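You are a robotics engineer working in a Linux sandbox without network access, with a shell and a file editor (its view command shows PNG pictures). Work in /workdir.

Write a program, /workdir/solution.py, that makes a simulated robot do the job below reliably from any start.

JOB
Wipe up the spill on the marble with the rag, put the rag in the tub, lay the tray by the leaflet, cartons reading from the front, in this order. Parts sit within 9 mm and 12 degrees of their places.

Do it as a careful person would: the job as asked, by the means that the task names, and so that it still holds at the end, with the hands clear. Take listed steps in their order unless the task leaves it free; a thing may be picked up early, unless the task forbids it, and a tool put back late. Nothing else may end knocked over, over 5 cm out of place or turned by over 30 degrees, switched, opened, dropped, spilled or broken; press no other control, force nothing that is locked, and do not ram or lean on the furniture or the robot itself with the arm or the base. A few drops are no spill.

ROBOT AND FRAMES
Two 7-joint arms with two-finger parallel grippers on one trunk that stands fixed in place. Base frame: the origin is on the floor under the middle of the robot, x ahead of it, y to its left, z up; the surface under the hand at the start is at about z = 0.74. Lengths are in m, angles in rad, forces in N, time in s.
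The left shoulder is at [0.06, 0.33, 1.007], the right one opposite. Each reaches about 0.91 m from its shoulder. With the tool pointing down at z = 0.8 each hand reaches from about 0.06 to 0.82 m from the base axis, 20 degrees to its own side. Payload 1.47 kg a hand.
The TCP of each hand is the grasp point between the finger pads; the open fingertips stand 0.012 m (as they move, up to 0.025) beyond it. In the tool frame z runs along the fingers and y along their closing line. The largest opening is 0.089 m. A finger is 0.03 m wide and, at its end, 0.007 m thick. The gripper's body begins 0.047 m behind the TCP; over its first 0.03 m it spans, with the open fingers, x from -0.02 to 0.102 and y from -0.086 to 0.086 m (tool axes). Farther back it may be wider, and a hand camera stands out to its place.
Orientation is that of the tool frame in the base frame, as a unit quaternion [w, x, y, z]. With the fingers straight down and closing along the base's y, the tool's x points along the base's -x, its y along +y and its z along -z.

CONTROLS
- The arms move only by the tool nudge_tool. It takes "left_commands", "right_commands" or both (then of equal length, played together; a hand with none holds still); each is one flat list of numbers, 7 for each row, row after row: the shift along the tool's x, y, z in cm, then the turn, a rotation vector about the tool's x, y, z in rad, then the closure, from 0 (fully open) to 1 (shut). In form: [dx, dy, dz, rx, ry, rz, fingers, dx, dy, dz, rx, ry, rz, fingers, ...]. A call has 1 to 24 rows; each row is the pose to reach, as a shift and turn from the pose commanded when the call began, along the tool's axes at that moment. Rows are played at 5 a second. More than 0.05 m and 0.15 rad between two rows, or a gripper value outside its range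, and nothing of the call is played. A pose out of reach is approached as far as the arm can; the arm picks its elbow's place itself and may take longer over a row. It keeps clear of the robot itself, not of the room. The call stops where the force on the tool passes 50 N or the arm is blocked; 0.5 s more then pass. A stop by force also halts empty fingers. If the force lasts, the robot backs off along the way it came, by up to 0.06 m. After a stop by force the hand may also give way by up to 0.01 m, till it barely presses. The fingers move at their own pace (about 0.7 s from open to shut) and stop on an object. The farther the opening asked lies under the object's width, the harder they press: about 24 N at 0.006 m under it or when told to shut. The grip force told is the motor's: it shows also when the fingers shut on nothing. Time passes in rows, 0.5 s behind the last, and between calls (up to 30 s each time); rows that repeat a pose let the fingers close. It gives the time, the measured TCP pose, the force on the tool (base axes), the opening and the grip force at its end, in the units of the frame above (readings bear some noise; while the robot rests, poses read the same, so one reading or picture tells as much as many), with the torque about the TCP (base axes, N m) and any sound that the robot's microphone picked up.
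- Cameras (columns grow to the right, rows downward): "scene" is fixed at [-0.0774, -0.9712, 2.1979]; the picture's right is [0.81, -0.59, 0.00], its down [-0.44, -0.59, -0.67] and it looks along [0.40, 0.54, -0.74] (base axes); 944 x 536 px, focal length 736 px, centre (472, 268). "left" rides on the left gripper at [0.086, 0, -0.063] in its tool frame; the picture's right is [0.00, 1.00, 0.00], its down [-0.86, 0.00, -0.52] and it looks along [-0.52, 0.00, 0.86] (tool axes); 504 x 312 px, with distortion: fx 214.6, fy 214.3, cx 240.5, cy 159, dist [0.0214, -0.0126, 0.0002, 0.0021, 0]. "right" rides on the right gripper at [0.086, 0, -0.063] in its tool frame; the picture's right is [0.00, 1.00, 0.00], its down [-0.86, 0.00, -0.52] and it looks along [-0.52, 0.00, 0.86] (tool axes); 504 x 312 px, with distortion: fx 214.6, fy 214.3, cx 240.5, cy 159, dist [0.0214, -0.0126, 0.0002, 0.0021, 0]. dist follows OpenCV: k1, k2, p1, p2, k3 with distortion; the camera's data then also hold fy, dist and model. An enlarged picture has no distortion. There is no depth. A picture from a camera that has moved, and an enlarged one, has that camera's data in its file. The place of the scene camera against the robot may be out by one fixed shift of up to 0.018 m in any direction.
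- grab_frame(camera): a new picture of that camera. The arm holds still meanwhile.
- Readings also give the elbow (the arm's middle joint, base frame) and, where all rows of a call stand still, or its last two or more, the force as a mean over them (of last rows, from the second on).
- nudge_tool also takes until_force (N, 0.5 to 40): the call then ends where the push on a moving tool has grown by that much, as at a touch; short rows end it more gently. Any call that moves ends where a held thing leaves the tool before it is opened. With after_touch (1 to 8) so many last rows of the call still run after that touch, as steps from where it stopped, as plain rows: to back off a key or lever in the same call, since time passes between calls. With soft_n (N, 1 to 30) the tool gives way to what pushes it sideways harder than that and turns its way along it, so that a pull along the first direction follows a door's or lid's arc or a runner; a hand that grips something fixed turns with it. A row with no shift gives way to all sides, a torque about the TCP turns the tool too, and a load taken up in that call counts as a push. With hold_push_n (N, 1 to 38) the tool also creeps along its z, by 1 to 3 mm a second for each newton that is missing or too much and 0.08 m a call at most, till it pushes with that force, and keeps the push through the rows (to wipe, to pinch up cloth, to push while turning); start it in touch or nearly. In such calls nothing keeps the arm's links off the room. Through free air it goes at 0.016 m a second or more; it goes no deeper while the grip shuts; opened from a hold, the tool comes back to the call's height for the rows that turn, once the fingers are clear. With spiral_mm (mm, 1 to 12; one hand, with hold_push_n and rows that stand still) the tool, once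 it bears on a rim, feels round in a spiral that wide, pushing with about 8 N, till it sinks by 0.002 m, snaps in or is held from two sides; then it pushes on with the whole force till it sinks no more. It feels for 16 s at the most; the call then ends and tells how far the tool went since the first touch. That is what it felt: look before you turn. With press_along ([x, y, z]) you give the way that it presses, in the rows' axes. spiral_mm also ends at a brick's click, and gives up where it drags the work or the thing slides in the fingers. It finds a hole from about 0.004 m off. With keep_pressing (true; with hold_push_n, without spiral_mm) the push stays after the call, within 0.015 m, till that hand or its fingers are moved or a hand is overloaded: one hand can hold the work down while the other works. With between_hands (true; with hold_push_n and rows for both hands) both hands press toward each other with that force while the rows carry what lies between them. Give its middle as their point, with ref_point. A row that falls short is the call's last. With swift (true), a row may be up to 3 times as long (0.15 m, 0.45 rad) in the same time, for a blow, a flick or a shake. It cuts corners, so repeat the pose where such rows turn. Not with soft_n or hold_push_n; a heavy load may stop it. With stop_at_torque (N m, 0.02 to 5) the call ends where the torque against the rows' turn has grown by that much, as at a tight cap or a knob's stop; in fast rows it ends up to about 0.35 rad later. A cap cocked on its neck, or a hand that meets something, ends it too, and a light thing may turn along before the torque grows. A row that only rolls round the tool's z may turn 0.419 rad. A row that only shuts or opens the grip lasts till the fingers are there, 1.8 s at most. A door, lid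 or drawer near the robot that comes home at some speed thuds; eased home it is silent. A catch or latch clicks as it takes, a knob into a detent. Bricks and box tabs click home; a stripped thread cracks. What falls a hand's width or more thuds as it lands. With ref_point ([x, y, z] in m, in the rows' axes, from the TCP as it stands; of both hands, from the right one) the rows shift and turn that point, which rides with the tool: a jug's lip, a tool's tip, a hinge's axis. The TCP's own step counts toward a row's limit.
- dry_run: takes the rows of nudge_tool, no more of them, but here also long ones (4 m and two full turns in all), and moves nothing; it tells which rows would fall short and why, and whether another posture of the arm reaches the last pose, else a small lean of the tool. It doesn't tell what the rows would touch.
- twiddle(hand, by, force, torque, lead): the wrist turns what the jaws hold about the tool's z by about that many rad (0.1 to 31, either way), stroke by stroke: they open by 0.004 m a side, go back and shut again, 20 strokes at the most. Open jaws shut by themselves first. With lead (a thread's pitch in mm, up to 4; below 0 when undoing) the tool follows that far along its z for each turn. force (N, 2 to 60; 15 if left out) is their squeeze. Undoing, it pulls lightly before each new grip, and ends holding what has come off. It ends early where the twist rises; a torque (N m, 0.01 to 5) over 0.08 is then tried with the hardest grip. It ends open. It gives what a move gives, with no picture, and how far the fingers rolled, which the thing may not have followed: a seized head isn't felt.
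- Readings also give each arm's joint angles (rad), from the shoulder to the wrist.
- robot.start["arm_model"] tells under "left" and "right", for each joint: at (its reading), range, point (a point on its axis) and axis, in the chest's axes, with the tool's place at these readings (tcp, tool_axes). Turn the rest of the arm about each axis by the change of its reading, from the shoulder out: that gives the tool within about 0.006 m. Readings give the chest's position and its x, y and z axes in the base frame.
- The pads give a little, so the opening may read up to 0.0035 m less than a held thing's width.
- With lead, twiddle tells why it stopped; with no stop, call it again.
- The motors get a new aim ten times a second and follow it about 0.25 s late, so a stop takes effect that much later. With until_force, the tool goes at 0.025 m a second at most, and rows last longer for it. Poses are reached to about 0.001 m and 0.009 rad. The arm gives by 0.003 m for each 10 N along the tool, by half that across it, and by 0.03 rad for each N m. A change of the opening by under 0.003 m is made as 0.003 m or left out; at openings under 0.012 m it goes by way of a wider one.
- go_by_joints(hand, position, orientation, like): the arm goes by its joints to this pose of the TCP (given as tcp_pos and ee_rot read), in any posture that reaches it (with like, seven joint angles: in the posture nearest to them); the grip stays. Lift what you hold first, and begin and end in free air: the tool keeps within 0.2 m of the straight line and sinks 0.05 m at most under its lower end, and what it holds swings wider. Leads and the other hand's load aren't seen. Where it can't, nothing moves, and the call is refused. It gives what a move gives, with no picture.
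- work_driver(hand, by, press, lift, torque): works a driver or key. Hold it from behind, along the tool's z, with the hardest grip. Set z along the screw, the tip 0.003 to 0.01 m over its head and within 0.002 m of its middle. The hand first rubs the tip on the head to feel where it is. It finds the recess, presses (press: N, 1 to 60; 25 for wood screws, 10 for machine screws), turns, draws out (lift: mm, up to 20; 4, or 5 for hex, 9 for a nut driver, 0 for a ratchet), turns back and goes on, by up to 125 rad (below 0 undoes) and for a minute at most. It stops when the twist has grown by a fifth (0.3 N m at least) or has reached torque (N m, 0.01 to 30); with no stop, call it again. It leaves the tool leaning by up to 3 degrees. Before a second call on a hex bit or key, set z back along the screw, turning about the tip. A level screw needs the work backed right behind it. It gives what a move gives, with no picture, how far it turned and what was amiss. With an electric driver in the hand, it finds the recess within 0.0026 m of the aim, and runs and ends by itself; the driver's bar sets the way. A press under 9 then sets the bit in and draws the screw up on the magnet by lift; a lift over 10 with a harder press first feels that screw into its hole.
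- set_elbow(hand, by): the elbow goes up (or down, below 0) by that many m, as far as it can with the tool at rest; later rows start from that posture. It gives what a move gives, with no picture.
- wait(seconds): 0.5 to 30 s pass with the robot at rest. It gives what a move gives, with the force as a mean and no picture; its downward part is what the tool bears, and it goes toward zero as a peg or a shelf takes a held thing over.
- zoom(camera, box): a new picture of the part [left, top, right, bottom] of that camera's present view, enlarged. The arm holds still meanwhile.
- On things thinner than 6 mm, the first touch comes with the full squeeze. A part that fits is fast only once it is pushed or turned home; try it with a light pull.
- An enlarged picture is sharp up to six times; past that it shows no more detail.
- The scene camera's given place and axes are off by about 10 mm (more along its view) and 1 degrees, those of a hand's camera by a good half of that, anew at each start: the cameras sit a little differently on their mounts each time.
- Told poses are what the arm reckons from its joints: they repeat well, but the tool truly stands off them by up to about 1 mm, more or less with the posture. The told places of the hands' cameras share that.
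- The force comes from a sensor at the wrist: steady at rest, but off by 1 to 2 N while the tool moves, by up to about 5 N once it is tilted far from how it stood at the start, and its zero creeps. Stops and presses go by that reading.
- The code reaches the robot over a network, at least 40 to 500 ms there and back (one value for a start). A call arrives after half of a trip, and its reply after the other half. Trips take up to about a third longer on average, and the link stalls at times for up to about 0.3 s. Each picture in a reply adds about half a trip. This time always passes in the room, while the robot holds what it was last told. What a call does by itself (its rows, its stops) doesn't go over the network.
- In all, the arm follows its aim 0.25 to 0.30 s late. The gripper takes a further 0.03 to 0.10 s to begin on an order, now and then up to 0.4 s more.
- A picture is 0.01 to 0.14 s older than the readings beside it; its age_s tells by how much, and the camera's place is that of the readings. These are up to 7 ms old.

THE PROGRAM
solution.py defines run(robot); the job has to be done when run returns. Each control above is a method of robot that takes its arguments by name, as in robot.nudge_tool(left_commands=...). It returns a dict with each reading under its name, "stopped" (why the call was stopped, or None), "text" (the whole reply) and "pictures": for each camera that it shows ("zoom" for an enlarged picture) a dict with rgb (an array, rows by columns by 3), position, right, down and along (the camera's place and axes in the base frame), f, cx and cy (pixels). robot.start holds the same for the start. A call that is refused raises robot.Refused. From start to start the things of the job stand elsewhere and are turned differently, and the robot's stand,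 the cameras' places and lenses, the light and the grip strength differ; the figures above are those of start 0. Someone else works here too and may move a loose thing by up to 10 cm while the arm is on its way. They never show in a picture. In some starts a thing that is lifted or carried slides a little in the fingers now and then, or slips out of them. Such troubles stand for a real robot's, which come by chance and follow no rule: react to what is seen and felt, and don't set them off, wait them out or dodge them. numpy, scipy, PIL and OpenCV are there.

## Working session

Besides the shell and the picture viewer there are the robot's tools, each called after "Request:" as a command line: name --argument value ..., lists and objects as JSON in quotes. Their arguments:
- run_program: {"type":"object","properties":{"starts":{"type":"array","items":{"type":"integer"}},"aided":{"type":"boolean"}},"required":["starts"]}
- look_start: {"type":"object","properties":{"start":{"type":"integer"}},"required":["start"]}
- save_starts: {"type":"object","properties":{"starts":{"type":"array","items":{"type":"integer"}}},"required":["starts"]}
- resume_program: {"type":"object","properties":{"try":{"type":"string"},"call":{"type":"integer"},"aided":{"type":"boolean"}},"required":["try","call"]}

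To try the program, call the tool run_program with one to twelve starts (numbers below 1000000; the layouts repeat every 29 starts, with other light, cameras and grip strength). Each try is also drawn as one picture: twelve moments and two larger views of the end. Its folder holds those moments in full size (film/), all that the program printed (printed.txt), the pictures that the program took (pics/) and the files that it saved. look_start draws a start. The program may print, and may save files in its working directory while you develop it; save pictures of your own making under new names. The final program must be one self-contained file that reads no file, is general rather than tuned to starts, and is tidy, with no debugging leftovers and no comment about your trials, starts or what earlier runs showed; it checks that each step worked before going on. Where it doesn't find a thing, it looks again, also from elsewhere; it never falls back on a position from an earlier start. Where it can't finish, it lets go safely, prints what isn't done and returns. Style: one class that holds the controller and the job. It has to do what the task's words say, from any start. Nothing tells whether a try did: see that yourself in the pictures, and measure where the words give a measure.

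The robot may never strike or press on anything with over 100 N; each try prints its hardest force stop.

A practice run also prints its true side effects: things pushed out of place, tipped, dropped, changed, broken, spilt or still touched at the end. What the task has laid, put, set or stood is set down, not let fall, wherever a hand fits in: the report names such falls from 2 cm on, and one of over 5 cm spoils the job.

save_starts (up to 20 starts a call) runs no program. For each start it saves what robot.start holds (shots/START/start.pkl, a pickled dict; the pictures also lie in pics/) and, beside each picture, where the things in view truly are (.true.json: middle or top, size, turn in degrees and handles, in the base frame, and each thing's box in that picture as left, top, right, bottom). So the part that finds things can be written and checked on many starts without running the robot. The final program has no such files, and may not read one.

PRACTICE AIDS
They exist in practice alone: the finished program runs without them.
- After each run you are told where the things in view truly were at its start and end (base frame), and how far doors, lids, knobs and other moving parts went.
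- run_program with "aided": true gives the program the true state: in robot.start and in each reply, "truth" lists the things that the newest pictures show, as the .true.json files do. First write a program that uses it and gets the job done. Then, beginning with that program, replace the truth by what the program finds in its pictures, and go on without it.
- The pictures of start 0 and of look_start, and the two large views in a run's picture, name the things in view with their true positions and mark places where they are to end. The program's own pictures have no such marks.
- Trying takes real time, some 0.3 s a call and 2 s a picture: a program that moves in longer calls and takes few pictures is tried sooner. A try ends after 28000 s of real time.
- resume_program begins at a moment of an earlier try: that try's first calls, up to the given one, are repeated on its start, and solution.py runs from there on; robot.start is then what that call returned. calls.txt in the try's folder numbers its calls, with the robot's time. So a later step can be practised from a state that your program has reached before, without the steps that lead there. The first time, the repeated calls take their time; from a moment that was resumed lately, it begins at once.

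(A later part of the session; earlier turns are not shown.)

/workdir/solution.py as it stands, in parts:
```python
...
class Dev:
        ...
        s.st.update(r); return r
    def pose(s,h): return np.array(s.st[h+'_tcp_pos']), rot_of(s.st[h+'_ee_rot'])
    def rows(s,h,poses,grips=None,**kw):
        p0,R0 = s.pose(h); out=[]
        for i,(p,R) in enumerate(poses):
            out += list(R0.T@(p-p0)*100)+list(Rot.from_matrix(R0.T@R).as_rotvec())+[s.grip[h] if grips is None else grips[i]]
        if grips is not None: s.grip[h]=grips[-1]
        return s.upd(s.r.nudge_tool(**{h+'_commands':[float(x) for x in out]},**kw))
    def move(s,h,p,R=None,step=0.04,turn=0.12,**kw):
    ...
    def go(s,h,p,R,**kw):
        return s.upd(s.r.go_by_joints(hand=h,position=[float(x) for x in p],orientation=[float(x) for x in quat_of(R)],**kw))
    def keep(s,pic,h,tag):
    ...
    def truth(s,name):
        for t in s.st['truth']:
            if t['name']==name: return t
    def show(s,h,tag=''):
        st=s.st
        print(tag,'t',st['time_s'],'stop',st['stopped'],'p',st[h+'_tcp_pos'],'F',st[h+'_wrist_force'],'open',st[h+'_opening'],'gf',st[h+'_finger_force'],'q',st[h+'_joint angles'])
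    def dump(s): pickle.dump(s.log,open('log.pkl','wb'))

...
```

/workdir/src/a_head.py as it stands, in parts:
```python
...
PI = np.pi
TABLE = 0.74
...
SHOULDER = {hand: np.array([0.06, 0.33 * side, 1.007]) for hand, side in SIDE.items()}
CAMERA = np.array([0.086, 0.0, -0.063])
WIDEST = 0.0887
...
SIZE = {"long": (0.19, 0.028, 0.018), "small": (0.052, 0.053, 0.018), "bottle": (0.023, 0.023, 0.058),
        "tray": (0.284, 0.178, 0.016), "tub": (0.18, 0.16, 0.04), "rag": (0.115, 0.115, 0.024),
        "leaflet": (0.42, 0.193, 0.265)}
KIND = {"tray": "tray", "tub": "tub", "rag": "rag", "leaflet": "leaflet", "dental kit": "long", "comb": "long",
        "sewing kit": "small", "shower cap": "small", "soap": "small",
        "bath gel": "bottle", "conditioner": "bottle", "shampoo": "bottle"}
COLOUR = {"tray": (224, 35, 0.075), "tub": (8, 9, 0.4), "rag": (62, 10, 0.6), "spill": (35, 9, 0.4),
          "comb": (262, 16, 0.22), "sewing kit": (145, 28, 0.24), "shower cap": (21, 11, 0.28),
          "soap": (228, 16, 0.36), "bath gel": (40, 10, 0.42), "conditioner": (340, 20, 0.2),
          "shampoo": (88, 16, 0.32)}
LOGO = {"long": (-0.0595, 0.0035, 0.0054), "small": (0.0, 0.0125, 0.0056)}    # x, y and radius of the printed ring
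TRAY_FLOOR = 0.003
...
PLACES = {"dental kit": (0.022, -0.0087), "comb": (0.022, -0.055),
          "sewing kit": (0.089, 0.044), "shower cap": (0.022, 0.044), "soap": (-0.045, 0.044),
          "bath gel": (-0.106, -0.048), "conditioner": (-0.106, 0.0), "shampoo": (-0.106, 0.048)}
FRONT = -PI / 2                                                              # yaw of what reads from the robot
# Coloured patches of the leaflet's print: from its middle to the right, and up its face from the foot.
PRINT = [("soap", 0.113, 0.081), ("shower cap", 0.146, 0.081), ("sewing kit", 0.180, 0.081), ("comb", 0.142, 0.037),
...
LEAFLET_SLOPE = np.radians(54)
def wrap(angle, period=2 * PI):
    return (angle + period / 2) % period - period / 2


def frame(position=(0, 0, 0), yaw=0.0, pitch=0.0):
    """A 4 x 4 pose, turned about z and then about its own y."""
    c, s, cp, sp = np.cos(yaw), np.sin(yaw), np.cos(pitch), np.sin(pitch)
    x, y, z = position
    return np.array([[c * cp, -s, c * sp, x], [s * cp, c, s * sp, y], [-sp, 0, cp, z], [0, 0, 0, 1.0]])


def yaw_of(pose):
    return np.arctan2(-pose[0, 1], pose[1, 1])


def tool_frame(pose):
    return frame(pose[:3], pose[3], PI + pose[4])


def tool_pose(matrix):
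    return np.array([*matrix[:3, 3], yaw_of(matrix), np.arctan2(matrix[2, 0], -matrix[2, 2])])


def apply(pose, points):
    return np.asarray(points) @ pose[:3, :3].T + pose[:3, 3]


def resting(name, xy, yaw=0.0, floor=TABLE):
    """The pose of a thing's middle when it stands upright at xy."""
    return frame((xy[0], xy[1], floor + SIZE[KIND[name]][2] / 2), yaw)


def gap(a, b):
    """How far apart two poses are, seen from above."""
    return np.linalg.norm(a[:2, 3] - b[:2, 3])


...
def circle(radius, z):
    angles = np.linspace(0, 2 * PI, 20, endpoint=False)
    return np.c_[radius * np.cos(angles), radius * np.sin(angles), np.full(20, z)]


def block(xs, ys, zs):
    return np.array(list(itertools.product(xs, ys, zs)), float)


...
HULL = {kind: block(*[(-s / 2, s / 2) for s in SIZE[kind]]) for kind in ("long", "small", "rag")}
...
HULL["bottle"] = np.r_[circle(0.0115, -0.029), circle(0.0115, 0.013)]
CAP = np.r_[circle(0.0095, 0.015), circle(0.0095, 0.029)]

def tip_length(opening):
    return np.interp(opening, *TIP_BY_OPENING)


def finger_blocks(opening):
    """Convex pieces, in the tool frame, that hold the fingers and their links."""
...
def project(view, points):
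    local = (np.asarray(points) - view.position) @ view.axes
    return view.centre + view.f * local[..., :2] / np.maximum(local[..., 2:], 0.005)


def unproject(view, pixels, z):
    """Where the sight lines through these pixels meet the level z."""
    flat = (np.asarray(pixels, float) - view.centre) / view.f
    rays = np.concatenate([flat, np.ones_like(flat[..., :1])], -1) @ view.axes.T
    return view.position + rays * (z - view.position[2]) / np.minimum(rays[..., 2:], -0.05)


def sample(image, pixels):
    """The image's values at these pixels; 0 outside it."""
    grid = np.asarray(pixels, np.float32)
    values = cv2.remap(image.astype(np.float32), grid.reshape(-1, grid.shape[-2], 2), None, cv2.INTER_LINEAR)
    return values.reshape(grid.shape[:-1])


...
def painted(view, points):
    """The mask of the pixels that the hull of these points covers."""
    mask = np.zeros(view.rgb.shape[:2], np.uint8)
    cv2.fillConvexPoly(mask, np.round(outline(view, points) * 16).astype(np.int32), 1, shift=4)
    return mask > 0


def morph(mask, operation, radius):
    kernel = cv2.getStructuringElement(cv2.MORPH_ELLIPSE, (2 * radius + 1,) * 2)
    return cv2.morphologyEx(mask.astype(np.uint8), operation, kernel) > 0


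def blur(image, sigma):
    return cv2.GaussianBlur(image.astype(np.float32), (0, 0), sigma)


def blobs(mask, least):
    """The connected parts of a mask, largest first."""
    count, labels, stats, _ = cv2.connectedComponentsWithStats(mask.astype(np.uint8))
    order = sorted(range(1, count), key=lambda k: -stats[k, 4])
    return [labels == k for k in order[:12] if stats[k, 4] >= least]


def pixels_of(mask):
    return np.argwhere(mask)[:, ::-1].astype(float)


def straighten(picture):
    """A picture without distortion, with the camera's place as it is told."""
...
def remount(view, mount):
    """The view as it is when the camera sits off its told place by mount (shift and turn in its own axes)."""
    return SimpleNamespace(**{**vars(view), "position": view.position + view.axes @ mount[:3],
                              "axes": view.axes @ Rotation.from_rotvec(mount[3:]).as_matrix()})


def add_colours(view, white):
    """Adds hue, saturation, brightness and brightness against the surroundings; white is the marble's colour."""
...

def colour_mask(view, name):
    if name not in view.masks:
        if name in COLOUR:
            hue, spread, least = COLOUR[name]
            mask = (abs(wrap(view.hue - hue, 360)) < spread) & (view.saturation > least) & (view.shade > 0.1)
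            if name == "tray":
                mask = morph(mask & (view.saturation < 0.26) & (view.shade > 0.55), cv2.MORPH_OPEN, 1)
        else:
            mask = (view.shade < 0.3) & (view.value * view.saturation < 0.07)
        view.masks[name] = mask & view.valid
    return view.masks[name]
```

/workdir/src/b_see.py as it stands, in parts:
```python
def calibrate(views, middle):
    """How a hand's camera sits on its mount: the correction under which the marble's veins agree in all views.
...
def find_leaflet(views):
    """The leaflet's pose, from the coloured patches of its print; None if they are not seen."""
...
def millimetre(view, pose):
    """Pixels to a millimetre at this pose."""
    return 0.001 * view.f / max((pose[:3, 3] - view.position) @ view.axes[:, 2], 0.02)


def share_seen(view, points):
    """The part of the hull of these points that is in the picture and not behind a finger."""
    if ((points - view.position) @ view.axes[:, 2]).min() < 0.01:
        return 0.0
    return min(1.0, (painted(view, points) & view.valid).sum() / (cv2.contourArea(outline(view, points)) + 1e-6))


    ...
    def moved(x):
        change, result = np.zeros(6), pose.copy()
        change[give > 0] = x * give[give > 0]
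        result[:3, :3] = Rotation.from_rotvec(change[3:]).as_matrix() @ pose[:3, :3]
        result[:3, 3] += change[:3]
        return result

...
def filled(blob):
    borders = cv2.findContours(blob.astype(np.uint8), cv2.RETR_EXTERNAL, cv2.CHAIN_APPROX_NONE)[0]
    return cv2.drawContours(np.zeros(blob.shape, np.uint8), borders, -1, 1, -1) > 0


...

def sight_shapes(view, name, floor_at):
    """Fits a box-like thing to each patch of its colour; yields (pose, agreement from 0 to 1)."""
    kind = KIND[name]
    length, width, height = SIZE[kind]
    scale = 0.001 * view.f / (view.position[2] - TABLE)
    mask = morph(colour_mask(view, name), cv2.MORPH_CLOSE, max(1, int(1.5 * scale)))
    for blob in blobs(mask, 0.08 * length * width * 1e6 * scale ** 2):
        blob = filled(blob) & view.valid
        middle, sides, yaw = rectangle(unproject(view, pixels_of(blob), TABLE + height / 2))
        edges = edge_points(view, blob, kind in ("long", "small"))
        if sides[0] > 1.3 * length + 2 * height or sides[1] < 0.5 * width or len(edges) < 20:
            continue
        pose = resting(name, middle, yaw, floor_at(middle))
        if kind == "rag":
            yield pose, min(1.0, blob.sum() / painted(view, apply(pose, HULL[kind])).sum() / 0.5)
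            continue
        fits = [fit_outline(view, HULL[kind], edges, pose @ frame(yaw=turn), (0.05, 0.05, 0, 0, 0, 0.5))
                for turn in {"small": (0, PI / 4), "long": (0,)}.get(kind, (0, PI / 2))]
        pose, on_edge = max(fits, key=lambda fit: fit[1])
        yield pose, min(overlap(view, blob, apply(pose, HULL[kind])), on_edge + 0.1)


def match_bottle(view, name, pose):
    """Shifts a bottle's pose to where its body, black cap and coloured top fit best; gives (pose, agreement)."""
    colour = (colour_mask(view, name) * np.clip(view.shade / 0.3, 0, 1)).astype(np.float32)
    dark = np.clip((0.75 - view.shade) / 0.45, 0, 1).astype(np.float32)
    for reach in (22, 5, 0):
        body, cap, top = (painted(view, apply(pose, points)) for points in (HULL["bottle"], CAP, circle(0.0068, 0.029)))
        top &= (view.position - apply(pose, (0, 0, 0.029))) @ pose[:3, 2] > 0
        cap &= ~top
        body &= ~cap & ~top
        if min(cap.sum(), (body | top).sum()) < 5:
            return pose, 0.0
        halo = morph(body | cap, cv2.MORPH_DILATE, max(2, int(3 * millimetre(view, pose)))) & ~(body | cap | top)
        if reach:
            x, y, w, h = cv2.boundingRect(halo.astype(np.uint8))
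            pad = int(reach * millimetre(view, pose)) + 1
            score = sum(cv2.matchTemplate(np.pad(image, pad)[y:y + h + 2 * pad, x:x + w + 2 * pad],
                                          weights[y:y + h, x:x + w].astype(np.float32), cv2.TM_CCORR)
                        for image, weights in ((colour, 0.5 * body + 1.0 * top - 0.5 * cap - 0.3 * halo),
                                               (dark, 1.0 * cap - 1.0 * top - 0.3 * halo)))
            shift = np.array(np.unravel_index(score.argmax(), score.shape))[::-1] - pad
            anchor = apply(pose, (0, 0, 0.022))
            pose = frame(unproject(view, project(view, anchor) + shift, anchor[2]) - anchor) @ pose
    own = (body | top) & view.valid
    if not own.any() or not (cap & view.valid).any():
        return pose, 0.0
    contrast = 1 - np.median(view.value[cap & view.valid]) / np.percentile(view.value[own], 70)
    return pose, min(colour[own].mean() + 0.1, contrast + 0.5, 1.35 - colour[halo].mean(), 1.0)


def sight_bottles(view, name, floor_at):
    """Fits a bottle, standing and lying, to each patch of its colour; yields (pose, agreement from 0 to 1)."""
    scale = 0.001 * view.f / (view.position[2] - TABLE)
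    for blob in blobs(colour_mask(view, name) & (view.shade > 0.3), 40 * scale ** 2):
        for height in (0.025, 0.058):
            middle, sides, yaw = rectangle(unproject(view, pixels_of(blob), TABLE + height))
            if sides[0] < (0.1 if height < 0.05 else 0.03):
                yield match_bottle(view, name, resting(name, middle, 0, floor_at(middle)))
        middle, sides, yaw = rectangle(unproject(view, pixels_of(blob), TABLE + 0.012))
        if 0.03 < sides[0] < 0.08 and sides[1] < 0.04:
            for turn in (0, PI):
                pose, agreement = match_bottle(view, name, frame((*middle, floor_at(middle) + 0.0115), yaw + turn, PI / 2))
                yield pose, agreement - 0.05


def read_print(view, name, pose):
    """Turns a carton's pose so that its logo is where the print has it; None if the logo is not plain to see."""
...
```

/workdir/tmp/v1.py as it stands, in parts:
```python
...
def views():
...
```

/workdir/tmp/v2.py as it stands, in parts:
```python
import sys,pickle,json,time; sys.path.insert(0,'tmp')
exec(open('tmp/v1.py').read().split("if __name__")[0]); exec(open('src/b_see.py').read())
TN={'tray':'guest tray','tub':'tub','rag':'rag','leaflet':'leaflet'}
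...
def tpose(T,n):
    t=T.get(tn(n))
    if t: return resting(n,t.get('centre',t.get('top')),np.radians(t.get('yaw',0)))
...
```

View /workdir/tmp/a.png

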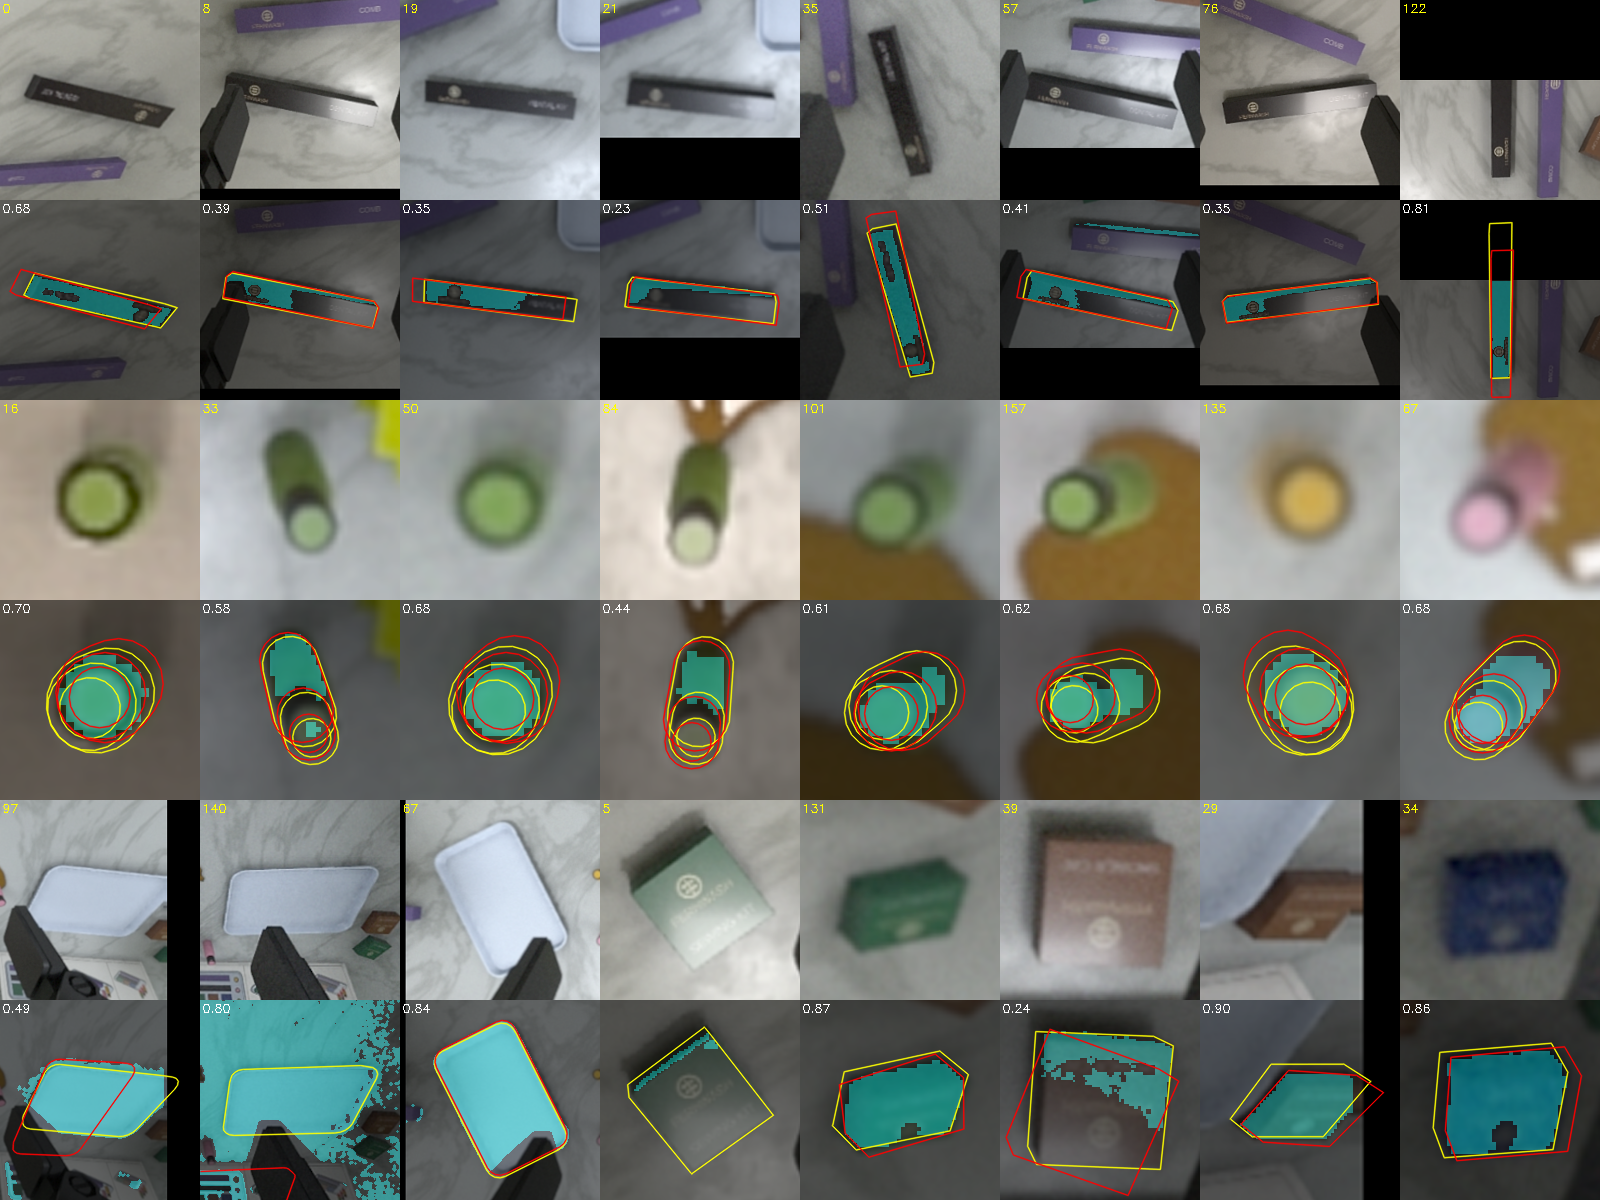

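```bash
cd /workdir && cat > tmp/v5.py <<'E'
exec(open('tmp/v2.py').read().split("\nif __name__")[0])
V=list(views()); last=None
for i,v in enumerate(V):
    if v.start not in (19,24,8,30,2): continue
    b=blur(v.rgb,2)/v.white; c=np.log(b[...,2]+1e-3)-np.log(b[...,0]+1e-3)
    yy,xx=np.mgrid[:b.shape[0],:b.shape[1]]; P=unproject(v,np.stack([xx,yy],-1),TABLE)
    ok=v.valid&(v.saturation<0.25)&(v.value>0.4)&(P[...,0]>0.32)&(P[...,0]<0.75)&(P[...,1]>-0.5)&(P[...,1]<0.7)
    T=tpose(v.T,'tray'); tr=painted(v,apply(T,HULL['tray'])); ok&=~morph(tr,cv2.MORPH_DILATE,4); tr=morph(tr,cv2.MORPH_ERODE,3)&v.valid
    if (v.start,v.hand)!=last: print(); print(v.start,v.hand,v.white,end=': '); last=(v.start,v.hand)
    f=lambda m,q:'/'.join('%d'%x for x in np.percentile(c[m],q)*100) if m.sum()>200 else '-'
    print(' [%s t%s]'%(f(ok,[3,50,97]),f(tr,[5,50])),end='')
E
python tmp/v5.py
```

```text
168 ['position', 'right', 'down', 'along', 'f', 'cx', 'cy', 'fy', 'dist', 'model', 'age_s', 'rgb', 'file', 'cam']

2 left [120. 128. 134.]:  [-4/-1/0 t12/13] [-5/0/2 t13/14] [-3/-1/1 t13/13] [-5/0/1 t12/13] [-7/-1/2 t11/13] [-6/-1/4 t11/12] [-7/-2/3 t12/13] [-8/-2/1 t11/13] [-7/-1/2 t13/13] [-7/-1/3 t12/13] [-4/0/11 t-] [-9/-1/1 t-]
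2 right [141. 147. 147.]:  [-6/0/2 t14/15] [-6/0/2 t14/15] [-4/1/2 t14/15] [-7/1/2 t-] [-11/0/3 t14/15]
8 left [119. 123. 119.]:  [-5/0/2 t15/16] [-3/0/3 t15/16] [-2/0/2 t15/15] [-6/0/3 t14/15] [-5/0/3 t13/15] [-7/-1/11 t12/14] [-7/-1/5 t3/12] [-6/-1/4 t14/15] [-6/-1/3 t13/15] [-6/0/3 t13/15] [-4/0/11 t-] [-12/0/4 t-]
8 right [140. 148. 143.]:  [-4/2/3 t17/17] [-5/1/4 t17/17] [-2/2/4 t17/17] [-6/2/4 t-] [-11/2/4 t17/18]
19 left [139. 142. 142.]:  [-5/-2/0 t12/12] [-4/-2/0 t12/12] [-4/-2/0 t12/12] [-4/-2/0 t10/11] [-8/-2/0 t11/12] [-8/-2/10 t8/10] [-9/-2/13 t9/10] [-7/-3/5 t10/12] [-7/-2/1 t11/13] [-7/-2/1 t11/13] [-8/-2/9 t-] [-11/-3/2 t6/10]
19 right [121. 127. 121.]:  [2/6/7 t20/21] [-4/6/7 t21/22] [3/6/7 t21/21] [-4/6/7 t-] [-5/6/8 t21/22]
24 left [153. 151. 144.]:  [-5/0/1 t14/14] [-4/0/2 t14/15] [-3/0/3 t14/14] [-6/0/2 t14/15] [-4/0/3 t11/14] [-6/0/6 t9/13] [-7/0/5 t11/13] [-6/-2/8 t13/14] [-7/-1/3 t14/14] [-7/-1/3 t14/14] [-7/0/4 t-] [-10/0/4 t-]
24 right [162. 166. 161.]:  [-5/1/2 t15/16] [-5/1/3 t15/16] [-3/1/3 t15/16] [-5/1/4 t-] [-10/1/3 t16/16]
30 left [118. 127. 128.]:  [-3/0/2 t13/14] [-7/0/2 t14/14] [-5/0/2 t14/15] [-4/0/2 t14/14]
30 right [120. 124. 116.]:  [4/9/11 t24/25] [0/10/11 t24/25] [0/10/11 t23/25] [0/10/12 t-]
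```

```bash
cd /workdir && cat dev/e4.py | head -60; cat runs/008_start10/calls.txt | cut -c1-220 | head -40
```

```text
import time
def run(robot):
    d=Dev(robot); h='right'; d.grip[h]=1
    S=np.array([0.55,-0.158,0.74]); R=tool(0)
    def look():
        d.move(h,[d.pose(h)[0][0],d.pose(h)[0][1],0.86],step=0.03)
        d.move(h,[S[0],S[1]-0.12,0.88],R,step=0.03)
        p=d.snap(h); u,v=proj(p,S)[0]
        d.zoom(h,[u-80,v-50,u+80,v+50])
    look()
    for it in range(2):
        t0=time.time()
        d.move(h,[S[0]-0.025,S[1]+0.04,0.86],step=0.03)
        d.move(h,[S[0]-0.025,S[1]+0.04,0.79],step=0.02)
        d.move(h,[S[0]-0.025,S[1]+0.04,0.75],step=0.004,until_force=4); d.show(h,'touch')
        z=d.pose(h)[0][2]
        pts=[]
        for k,x in enumerate((-0.025,0,0.025)):
            ys=np.linspace(0.04,-0.04,8)[::(-1)**k]
            pts+=[(np.array([S[0]+x,S[1]+y,z]),R) for y in ys]
        r=d.rows(h,pts,hold_push_n=8); d.show(h,'wiped'); print('real',time.time()-t0)
        look()
    t0=time.time()
    d.move(h,[0.728,-0.35,0.88]); d.show(h); d.snap(h)
    d.move(h,[0.728,-0.35,0.80],step=0.02)
    d.move(h,[0.728,-0.35,0.75],step=0.004,until_force=3); d.show(h,'touch'); d.snap(h)
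    d.jaw(h,0.3); d.snap(h)
    d.move(h,[0.728,-0.35,0.90],step=0.02); d.snap(h); print(d.truth('rag'));print('real',time.time()-t0)
    d.dump()
1 3.4 s nudge_tool
2 4.2 s nudge_tool
3 7.1 s nudge_tool
4 8.2 s wait
5 9.1 s nudge_tool
6 9.9 s nudge_tool
7 10.7 s nudge_tool
8 13.0 s nudge_tool
9 14.1 s wait
10 14.9 s nudge_tool
11 16.3 s nudge_tool
12 17.1 s nudge_tool
13 19.3 s nudge_tool
14 20.4 s wait
15 21.2 s nudge_tool
16 22.6 s nudge_tool
17 23.4 s nudge_tool
18 25.4 s nudge_tool
19 26.6 s wait
20 27.4 s nudge_tool
21 28.2 s nudge_tool
22 29.1 s nudge_tool
23 31.1 s nudge_tool
24 32.2 s wait
25 33.0 s nudge_tool
26 33.8 s nudge_tool
27 34.6 s nudge_tool
28 36.7 s nudge_tool
29 37.8 s wait
30 38.6 s nudge_tool
31 39.7 s nudge_tool
32 42.7 s nudge_tool
33 44.5 s nudge_tool
34 46.2 s nudge_tool
35 47.8 s nudge_tool
36 49.2 s nudge_tool
37 50.3 s nudge_tool
38 50.4 s grab_frame
39 50.6 s zoom
40 53.2 s nudge_tool
```

```bash
cd /workdir && python - <<'E'
s=open('src/a_head.py').read()
i=s.index('def colour_mask')
s=s[:i]+'''def marble_colour(views):
    """The colour that this camera gives to the marble, which fills most of these views."""
    pixels = np.concatenate([blur(v.rgb, 1.5)[v.valid][::7] for v in views]) + 1
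    tint = np.log(pixels / pixels.mean(1, keepdims=True))
    for tolerance in (np.inf, 0.08, 0.03):
        near = abs(tint - np.median(tint, 0)).max(1) < tolerance
        pixels, tint = pixels[near], tint[near]
    return np.exp(np.median(tint, 0)) * np.median(pixels.mean(1))


def colour_mask(view, name, level=0):
    """The pixels in a thing's colour; levels 1 and 2 also take in paler ones, as under a sheen."""
    if (name, level) not in view.masks:
        if name in COLOUR:
            hue, spread, least = COLOUR[name]
            mask = (abs(wrap(view.hue - hue, 360)) < spread) & (view.saturation > least * (1, 0.75, 0.5)[level])
            mask &= view.shade > 0.1
            if name == "tray":
                mask = morph(mask & (view.saturation < 0.26) & (view.shade > 0.55), cv2.MORPH_OPEN, 1)
        else:
            mask = (view.shade < (0.3, 0.42, 0.56)[level]) & (view.value * view.saturation < 0.07)
        view.masks[name, level] = mask & view.valid
    return view.masks[name, level]
'''
s=s.replace('CAP = np.r_[circle(0.0095, 0.015), circle(0.0095, 0.029)]','CAP = np.r_[circle(0.0098, 0.015), circle(0.0098, 0.029)]\nLID = circle(0.0072, 0.029)                                                  # the coloured disc on the cap')
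s=s.replace('"tray": (224, 35, 0.075)','"tray": (224, 35, 0.08)')
open('src/a_head.py','w').write(s)
s=open('src/b_see.py').read()
s=s.replace('circle(0.0068, 0.029))','LID)')
s=s.replace('def sight_shapes(view, name, floor_at):','def sight_shapes(view, name, level, floor_at):').replace('morph(colour_mask(view, name), cv2.MORPH_CLOSE','morph(colour_mask(view, name, level), cv2.MORPH_CLOSE')
s=s.replace('def sight_bottles(view, name, floor_at):','def sight_bottles(view, name, level, floor_at):').replace('blobs(colour_mask(view, name) & (view.shade > 0.3)','blobs(colour_mask(view, name, level) & (view.shade > 0.3)')
s=s.replace('colour = (colour_mask(view, name) * np.clip','colour = (colour_mask(view, name, 2) * np.clip')
open('src/b_see.py','w').write(s)
E
cat > src/c_geom.py <<'E'


def extent(name, pose):
    """Points that span the whole of a thing."""
    return apply(pose, np.r_[HULL["bottle"], CAP] if KIND[name] == "bottle" else HULL[KIND[name]])


def outside(*parts):
    """Signed distance to a solid, from the signed distances to the bounds that make it."""
    parts = np.array(np.broadcast_arrays(*parts))
    return np.linalg.norm(np.maximum(parts, 0), axis=0) + np.minimum(parts.max(0), 0)


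def footprint_distance(kind, x, y):
    radius = {"tray": 0.028, "tub": 0.01, "bottle": 0.0115}.get(kind, 0.0)
    return outside(abs(x) - SIZE[kind][0] / 2 + radius, abs(y) - SIZE[kind][1] / 2 + radius) - radius


def distance(name, pose, points):
    """How far points are from a thing; of the tray and the tub only the rim counts."""
    kind = KIND[name]
    x, y, z = np.moveaxis((points - pose[:3, 3]) @ pose[:3, :3], -1, 0)
    _, depth, height = SIZE[kind]
    beside = footprint_distance(kind, x, y)
    if kind in ("tray", "tub"):
        return outside(abs(beside + 0.004) - 0.004, z - height / 2)
    if kind == "leaflet":
        face = (z + height / 2) * np.cos(LEAFLET_SLOPE) - (y + depth / 2) * np.sin(LEAFLET_SLOPE)
        return np.maximum(face, outside(beside, z - height / 2)) - 0.006
    return outside(beside, abs(z) - height / 2)


def clearance(points, things):
    """The least distance of each set of points (along the last axis but one) from any of the things."""
    least = np.full(points.shape[:-2], 0.05)
    low, high = points.reshape(-1, 3).min(0), points.reshape(-1, 3).max(0)
    for name, pose in things.items():
        if outside(*np.maximum(low - pose[:3, 3], pose[:3, 3] - high)) < np.linalg.norm(SIZE[KIND[name]]) / 2 + 0.05:
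            least = np.minimum(least, distance(name, pose, points).min(-1))
    return least


def rim_points(name, pose, spacing=0.008):
    """Points all round the foot and the top of a thing."""
    length, width, height = SIZE[KIND[name]]
    along, across = (np.linspace(-s / 2, s / 2, int(s / spacing) + 2) for s in (length, width))
    heights = (-height / 2, height / 2)
    points = np.r_[block(along, across[[0, -1]], heights), block(along[[0, -1]], across, heights)]
    return apply(pose, points[footprint_distance(KIND[name], *points.T[:2]) < 0.002])


def gripper_points(opening):
    """Points on the fingers, the gripper's body and the wrist, in the tool frame."""
    tip, half = tip_length(opening), opening / 2
    parts = [block(np.linspace(-0.02, 0.102, 8), np.linspace(-0.086, 0.086, 11), (-0.047,)),
             block((-0.03, 0.04, 0.115), (-0.086, 0, 0.086), (-0.08,)),
             block((-0.055, 0.03, 0.115), (-0.06, 0, 0.06), (-0.12,)),
             block((-0.06, 0.06), (-0.06, 0.06), (-0.18, -0.24))]
    for back, thick in ((0, 0.007), (0.006, 0.007), (0.012, 0.0075), (0.018, 0.009), (0.027, 0.014), (0.036, 0.02),
                        (0.048, 0.026), (0.06, 0.03)):
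        parts.append(block(np.linspace(-0.015, 0.015, 6), (-half - thick, -half, half, half + thick), (tip - back,)))
    return np.concatenate(parts)


def carried(tools, points):
    """The points of the tool frame as they lie under each of the tool's poses."""
    return points @ tools[:, :3, :3].transpose(0, 2, 1) + tools[:, None, :3, 3]


def strain(hand, tools):
    """How hard tool poses are for an arm: 0 at ease, rising toward full stretch and the wrist's stop, then inf."""
    x, z = tools[:, :3, 0], tools[:, :3, 2]
    wrist = tools[:, :3, 3] - 0.247 * z - SHOULDER[hand]
    outward = wrist - (wrist * z).sum(1)[:, None] * z
    outward /= np.linalg.norm(outward, axis=1)[:, None]
    stretch = np.linalg.norm(wrist - 0.076 * outward, axis=1)
    twist = np.arccos(np.clip((outward * x).sum(1), -1, 1))
    cost = np.maximum(stretch - 0.57, 0) * 12 + np.maximum(twist - 1.0, 0) ** 2 * 0.4
    across = -SIDE[hand] * (wrist + SHOULDER[hand])[:, 1]
    return np.where((stretch < 0.632) & (stretch > 0.22) & (twist < 2.5) & (across < 0.25), cost, np.inf)


def bearing(hand, pose):
    """The direction in which the wrist lies from the shoulder."""
    wrist = apply(tool_frame(pose), (0, 0, -0.247)) - SHOULDER[hand]
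    return np.arctan2(wrist[1], wrist[0])


def unwound(hand, pose):
    """The tool pose with its yaw counted so that turning evenly between two of them never passes the wrist's stop."""
    middle = bearing(hand, pose) + PI
    return np.array([*pose[:3], middle + wrap(pose[3] - middle), pose[4]])


def raised(pose, by):
    return pose + np.array([0, 0, by, 0, 0])


def between(a, b, step=0.04, turn=0.11):
    """Tool poses from a (left out) to b, no farther apart than step and turn."""
    count = np.ceil(max(np.linalg.norm(b[:3] - a[:3]) / step, np.linalg.norm(b[3:] - a[3:]) / turn, 1))
    return [a + (b - a) * k / count for k in range(1, int(count) + 1)]


def frames(poses):
    return np.array([tool_frame(pose) for pose in poses])


def list_grips(kind):
    """The ways to hold a kind of thing: the tool's frame in the thing's, the width between the pads, and a cost."""
    length, width, height = SIZE[kind]
    grips = []

    def add(tip, yaw, lean, size, cost, bite=0.0):
        tool = frame(tip, yaw, PI + lean) @ frame((0, 0, bite - tip_length(size)))
        grips.append(SimpleNamespace(tool=tool, width=size, cost=cost))

    for lean in (0, 0.25, 0.45, 0.65):
        rise = 0.015 * np.sin(lean) - height / 2
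        if kind == "small":
            for k in range(4):
                add((0, 0, rise + 0.005), k * PI / 2, lean, (width, length)[k % 2], lean ** 2)
        elif kind == "long":
            for yaw, offset in itertools.product((0, PI), np.arange(-3, 4) * 0.015):
                add((offset * np.cos(yaw), 0, rise + 0.005), yaw, lean, width, lean ** 2 + 15 * abs(offset - 0.015))
        elif kind == "bottle":
            add((0, 0, 0.001), 0, lean, width, lean ** 2, 0.008)
        elif kind == "tray":
            for side, turn, offset in itertools.product((-1, 1), (0, PI), (-0.07, 0, 0.07)):
                add((offset, side * 0.085, rise + 0.006), turn, lean, 0.007, lean ** 2 + 8 * abs(offset))
    if kind == "bottle":
        for lean, bite in ((1.1, 0.003), (PI / 2, 0.007), (-PI / 2, 0.007), (1.9, 0.004), (-1.24, 0.004)):
            add((0, 0, -0.002), 0, lean, width, 2.0, bite)
    return grips


GRIPS = {kind: list_grips(kind) for kind in ("small", "long", "bottle", "tray")}


def lying(pose):
    return pose[2, 2] < 0.5


def spins(name, pose):
    """The poses in which a thing looks the same as in this one."""
    count = 1 if KIND[name] != "bottle" else 2 if lying(pose) else 18
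    return np.array([pose @ frame(yaw=2 * PI * k / count) for k in range(count)])


def grip_costs(hand, name, pose, things):
    """For each grip: the cost of coming down on the thing in this pose with it (inf: can't), and the tool's pose."""
    costs, poses = [], []
    for grip in GRIPS[KIND[name]]:
        tools = spins(name, pose) @ grip.tool
        cost = np.maximum(strain(hand, tools), strain(hand, frame((0, 0, 0.09)) @ tools)) + 0.01 * (1 - tools[:, 0, 0])
        cost[tools[:, 2, 2] > -0.4] = np.inf
        can = np.isfinite(cost)
        if can.any():
            points = carried(tools[can], gripper_points(grip.width + 0.005))
            room = clearance(points, things)
            fits = (room > 0) & (points[..., 2].min(1) > TABLE + 0.0015)
            cost[can] += np.where(fits, (np.maximum(0.012 - room, 0) / 0.007) ** 2, np.inf)
        costs.append(cost.min())
        poses.append(tool_pose(tools[cost.argmin()]))
    return np.array(costs), poses


def find_route(hand, start, goal, points, things):
    """Corner poses of the lowest way between two tool poses that keeps the points (tool frame) clear of all things."""
    start, goal = unwound(hand, start), unwound(hand, goal)
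    middle = (start + goal) / 2
    along = goal[:2] - start[:2]
    sideways = np.array([-along[1], along[0]]) / (np.linalg.norm(along) + 1e-6)
    inward = (SHOULDER[hand][:2] - middle[:2]) / np.linalg.norm(SHOULDER[hand][:2] - middle[:2])
    detours = (None, 0.06 * sideways, -0.06 * sideways, 0.1 * inward, 0.2 * inward)
    for height, detour in itertools.product(np.arange(min(start[2], goal[2]), 1.2, 0.015), detours):
        corners = [raised(pose, max(0, height - pose[2])) for pose in (start, goal)]
        if detour is not None:
            corners.insert(1, (corners[0] + corners[1]) / 2 + np.r_[detour, 0, 0, 0])
        tools = frames([corners[0]] + [p for a, b in zip(corners, corners[1:]) for p in between(a, b, 0.015, 0.12)])
        if np.isfinite(strain(hand, tools[1:])).all():
            swept = carried(tools, points)
            if swept[..., 2].min() > TABLE + 0.012 and clearance(swept, things).min() > 0.011:
                return corners + [goal]
    return None


def viewpoints(hand, target, reach, aside):
    """Tool poses from which the camera sees a point from that far, each from another direction.

    With aside (rad), the point lies that far to one side of the picture's middle."""
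    outward = np.arctan2(*(target - SHOULDER[hand])[1::-1]) + PI
    for turn, lean in ((0, 0.4), (0, 0.9), (0.9, 0.1), (-0.9, 0.1), (0, 0.05), (0.6, 0.85), (-0.6, 0.85), (0, 1.15),
                       (1.7, 0.1), (-1.7, 0.1)):
        for sway in {aside, -aside}:
            pose = np.array([0, 0, 0, outward + turn, lean])
            sight = np.array([-0.47 * np.cos(sway), np.sin(sway), 0.883 * np.cos(sway)])
            pose[:3] = target - apply(tool_frame(pose), CAMERA + reach * sight)
            yield pose
E
cat > src/d_job.py <<'E'


class TrayJob:
    """Works the robot and does the job. What goes wrong beyond mending raises RuntimeError."""

    def __init__(self, robot):
        self.robot = robot
        self.state = dict(robot.start)
        self.closure = {hand: 0.0 for hand in SIDE}
        self.mount = {hand: np.zeros(6) for hand in SIDE}
        self.white = {}                 # the marble's colour in each hand's camera
        self.parked = set()
        self.held = None                # the thing in a hand: its hand, name, width and pose in the tool frame
        self.things = {}                # the pose in which each thing was last seen
        self.missed = set()             # things that are no longer where they were last seen
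        self.spill = np.zeros((0, 3))   # points of the marble that are wet
        self.spots = block(np.arange(0.40, 0.83, 0.02), np.arange(-0.34, 0.55, 0.02), (TABLE,))
        self.bare = np.zeros(len(self.spots), bool)     # which of the spots were seen to be marble

    # ---- moving

    def call(self, control, **arguments):
        reply = getattr(self.robot, control)(**arguments)
        self.state.update(reply)
        return reply

    def tool(self, hand):
        matrix = frame(self.state[hand + "_tcp_pos"])
        matrix[:3, :3] = Rotation.from_quat(np.roll(self.state[hand + "_ee_rot"], -1)).as_matrix()
        return matrix

    def pose(self, hand):
        return unwound(hand, tool_pose(self.tool(hand)))

    def opening(self, hand):
        return self.state[hand + "_opening"]

    def play(self, hand, poses, closures=None, **options):
        """Runs the tool through the poses, a row each; gives the reason if it was stopped."""
        closures = closures or [self.closure[hand]] * len(poses)
        self.parked.discard(hand)
        for first in range(0, len(poses), 24):
            inverse, rows = np.linalg.inv(self.tool(hand)), []
            for pose, closure in zip(poses[first:first + 24], closures[first:]):
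                change = inverse @ tool_frame(pose)
                rows += [*change[:3, 3] * 100, *Rotation.from_matrix(change[:3, :3]).as_rotvec(), closure]
            self.closure[hand] = rows[-1]
            stopped = self.call("nudge_tool", **{hand + "_commands": [float(x) for x in rows]}, **options)["stopped"]
            if stopped:
                return stopped
        return None

    def glide(self, hand, corners, step=0.04, turn=0.11, **options):
        """Goes straight from corner to corner, easing into each; gives the reason if it was stopped."""
        poses = [self.pose(hand)]
        for corner in corners:
            corner = unwound(hand, corner)
            if abs(corner - poses[-1]).max() > 2e-4:
                leg = between(poses[-1], corner, step, turn)
                poses += [(poses[-1] + leg[0]) / 2] + leg[:-1] + [0.8 * corner + 0.2 * ([poses[-1]] + leg)[-2], corner]
        while len(poses) > 1:
            stopped = self.play(hand, poses[1:23], **options)
            if stopped:
                return stopped
            if len(poses) > 23 and self.miss(hand, poses[22]) > 0.008:
                return "out of reach"
            poses = poses[22:]
        return None

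    def miss(self, hand, pose):
        """How far the tool is from a pose; a turn counts by what it does 0.1 m away."""
        change = np.linalg.inv(self.tool(hand)) @ tool_frame(pose)
        return max(np.linalg.norm(change[:3, 3]), 0.1 * Rotation.from_matrix(change[:3, :3]).magnitude())

    def swing(self, hand, pose):
        """Goes to a pose high over the table by the joints, into the posture with the elbow up; False if refused."""
        side, azimuth = SIDE[hand], bearing(hand, pose)
        like = [-side * azimuth, 0.2, 0, 1.8, 0, 1.1, side * wrap(pose[3] - azimuth - PI)]
        turn = np.roll(Rotation.from_matrix(tool_frame(pose)[:3, :3]).as_quat(), 1)
        self.parked.discard(hand)
        try:
            self.call("go_by_joints", hand=hand, position=pose[:3].tolist(), orientation=turn.tolist(),
                      like=[float(q) for q in like])
        except self.robot.Refused:
            return False
        return self.miss(hand, pose) < 0.005

    def station(self, hand, pose):
        """Goes to a pose high over the table."""
        if not self.swing(hand, pose):
            self.glide(hand, [pose])

    def park(self, hand):
        if hand not in self.parked:
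            self.travel(hand, np.array([0.38, 0.48 * SIDE[hand], 1.06, PI, 0.0]), alone=False)
            self.parked.add(hand)

    def obstacles(self, *left_out):
        return {name: pose for name, pose in self.things.items()
                if name not in left_out and not (self.held and name == self.held.name)}

    def hand_points(self, hand):
        """Points on the hand and on what it holds, in the tool frame."""
        points = gripper_points(self.opening(hand))
        if self.held and self.held.hand == hand:
            points = np.r_[points, self.held.points]
        return points

    def travel(self, hand, goal, alone=True):
        """Takes the tool to a pose, clear of all things and with the other arm out of the way."""
        if alone:
            self.park("left" if hand == "right" else "right")
        for attempt in range(3):
            route = find_route(hand, self.pose(hand), goal, self.hand_points(hand), self.obstacles())
            if route is None or attempt == 2:
                if self.held:
                    break
                self.glide(hand, [raised(self.pose(hand), max(0.0, 0.95 - self.pose(hand)[2]))])
                self.station(hand, np.array([0.42, 0.25 * SIDE[hand], 1.05, PI, 0.0]))
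                route = find_route(hand, self.pose(hand), goal, self.hand_points(hand), self.obstacles()) or []
            stopped = self.glide(hand, route, step=0.03 if self.held else 0.04)
            if self.held and not self.holding():
                raise RuntimeError(f"the {self.held.name} slipped out of the hand")
            if not stopped and 0.0015 < self.miss(hand, goal) < 0.02:
                self.glide(hand, [goal])
            if self.miss(hand, goal) < 0.004:
                return
        raise RuntimeError(f"the {hand} hand found no way to {np.round(goal[:3], 2)}")

    def jaws(self, hand, opening):
        self.play(hand, [self.pose(hand)], [float(np.clip(1 - opening / WIDEST, 0, 1))])

    def lower(self, hand, pose, force=3.0, step=0.003):
        """Goes gently to a pose below the tool; True if something was touched on the way."""
        return bool(self.play(hand, between(self.pose(hand), unwound(hand, pose), step), until_force=force))

    def rise(self, hand, by):
        return self.glide(hand, [raised(self.pose(hand), by)], step=0.025)

    def holding(self):
        return self.opening(self.held.hand) > self.held.least

    def let_go(self):
        """Sets down what is in the hand right where it is, and lifts the hand off it."""
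        if self.held:
            hand = self.held.hand
            if self.holding():
                self.lower(hand, raised(self.pose(hand), TABLE + 0.02 - self.pose(hand)[2]), step=0.004)
            self.jaws(hand, self.held.width + (0.04 if self.held.name == "rag" else 0.008))
            self.missed.add(self.held.name)
            self.things[self.held.name] = resting(self.held.name, self.pose(hand), yaw_of(self.tool(hand) @ self.held.pose))
            self.held = None
            self.rise(hand, 0.09)

    # ---- seeing

    def develop(self, hand, picture):
        """Makes a view of a picture: the camera's mount corrected, the fingers masked out, the colours added."""
        view = remount(straighten(picture), self.mount[hand])
        view.hand = hand
        margin = max(2, round(view.f / 100))
        for piece in finger_blocks(self.opening(hand)):
            view.valid &= ~morph(painted(view, apply(self.tool(hand), piece)), cv2.MORPH_DILATE, margin)
        return add_colours(view, self.white[hand]) if hand in self.white else view

    def snap(self, hand):
        view = self.develop(hand, self.call("grab_frame", camera=hand)["pictures"][hand])
        if self.held and self.held.hand == hand and self.held.name == "rag":
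            view.valid &= ~painted(view, apply(self.tool(hand), self.held.points))
        return view

    def zoom(self, view, points):
        """An enlarged view round these points, by the camera that took the view and has not moved since."""
        pixels, size = project(view, points), np.array(view.rgb.shape[1::-1])
        part = max((np.ptp(pixels, axis=0) * 1.35 + 16) / size)
        if part > 0.8:
            return view
        box = size * max(part, 0.25)
        corner = np.clip((pixels.min(0) + pixels.max(0) - box) / 2, 0, size - box)
        reply = self.call("zoom", camera=view.hand, box=[int(v) for v in (*corner, *corner + box)])
        return self.develop(view.hand, reply["pictures"]["zoom"])

    def within(self, name, xy, margin=0.0):
        """Whether a spot lies within the footprint of a thing."""
        if name not in self.things:
            return False
        x, y, _ = apply(np.linalg.inv(self.things[name]), (xy[0], xy[1], self.things[name][2, 3]))
        return footprint_distance(KIND[name], x, y) < margin

    def floor_at(self, xy):
        return TABLE + TRAY_FLOOR * (self.within("tray", xy) or self.within("tub", xy))

    def on_table(self, view, point):
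        """False for a point off the working part of the table, or one that is only a picture on the leaflet."""
        if "leaflet" in self.things:
            line = np.linspace(view.position, point, 60)
            if distance("leaflet", self.things["leaflet"], line).min() < -0.005:
                return False
        return 0.28 < point[0] < 1.05 and -0.65 < point[1] < 0.8

    def sightings(self, view, name, least):
        """The poses in which a view may show a thing, as (pose, agreement), best first."""
        found = []
        for level in range(3):
            for pose, agreement in (sight_bottles if KIND[name] == "bottle" else sight_shapes)(view, name, level, self.floor_at):
                if agreement > least and self.on_table(view, pose[:3, 3]):
                    found.append((pose, agreement - 0.01 * level))
            if any(agreement > 0.93 for _, agreement in found):
                break
        found.sort(key=lambda sighting: -sighting[1])
        return [s for k, s in enumerate(found) if all(gap(s[0], better[0]) > 0.03 for better in found[:k])]

    def locate(self, view, name):
        """Measures a thing in an enlarged part of the view and notes its pose; False if it isn't plain to see."""
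        guesses = [pose for pose, _ in self.sightings(view, name, 0.45)[:2]]
        known = self.things.get(name)
        if known is not None and name not in self.missed and all(gap(known, guess) > 0.02 for guess in guesses):
            guesses.append(known)
        for guess in guesses:
            if share_seen(view, extent(name, guess)) < 0.75:
                continue
            close = self.zoom(view, extent(name, guess))
            for pose, _ in self.sightings(close, name, 0.84):
                if share_seen(close, extent(name, pose)) < (0.75 if name in ("tray", "tub") else 0.9):
                    continue
                if KIND[name] in LOGO:
                    pose = read_print(close, name, pose)
                elif name == "tray":
                    ahead = FRONT if known is None else yaw_of(known)
                    pose = resting(name, pose[:2, 3], ahead + wrap(yaw_of(pose) - ahead, PI))
                if pose is not None:
                    self.things[name] = pose
                    self.missed.discard(name)
                    return True
        return False

    def backing(self, view, name, pose=None):
        """The part of a thing's outline, as far as it is in view, that shows its colour."""
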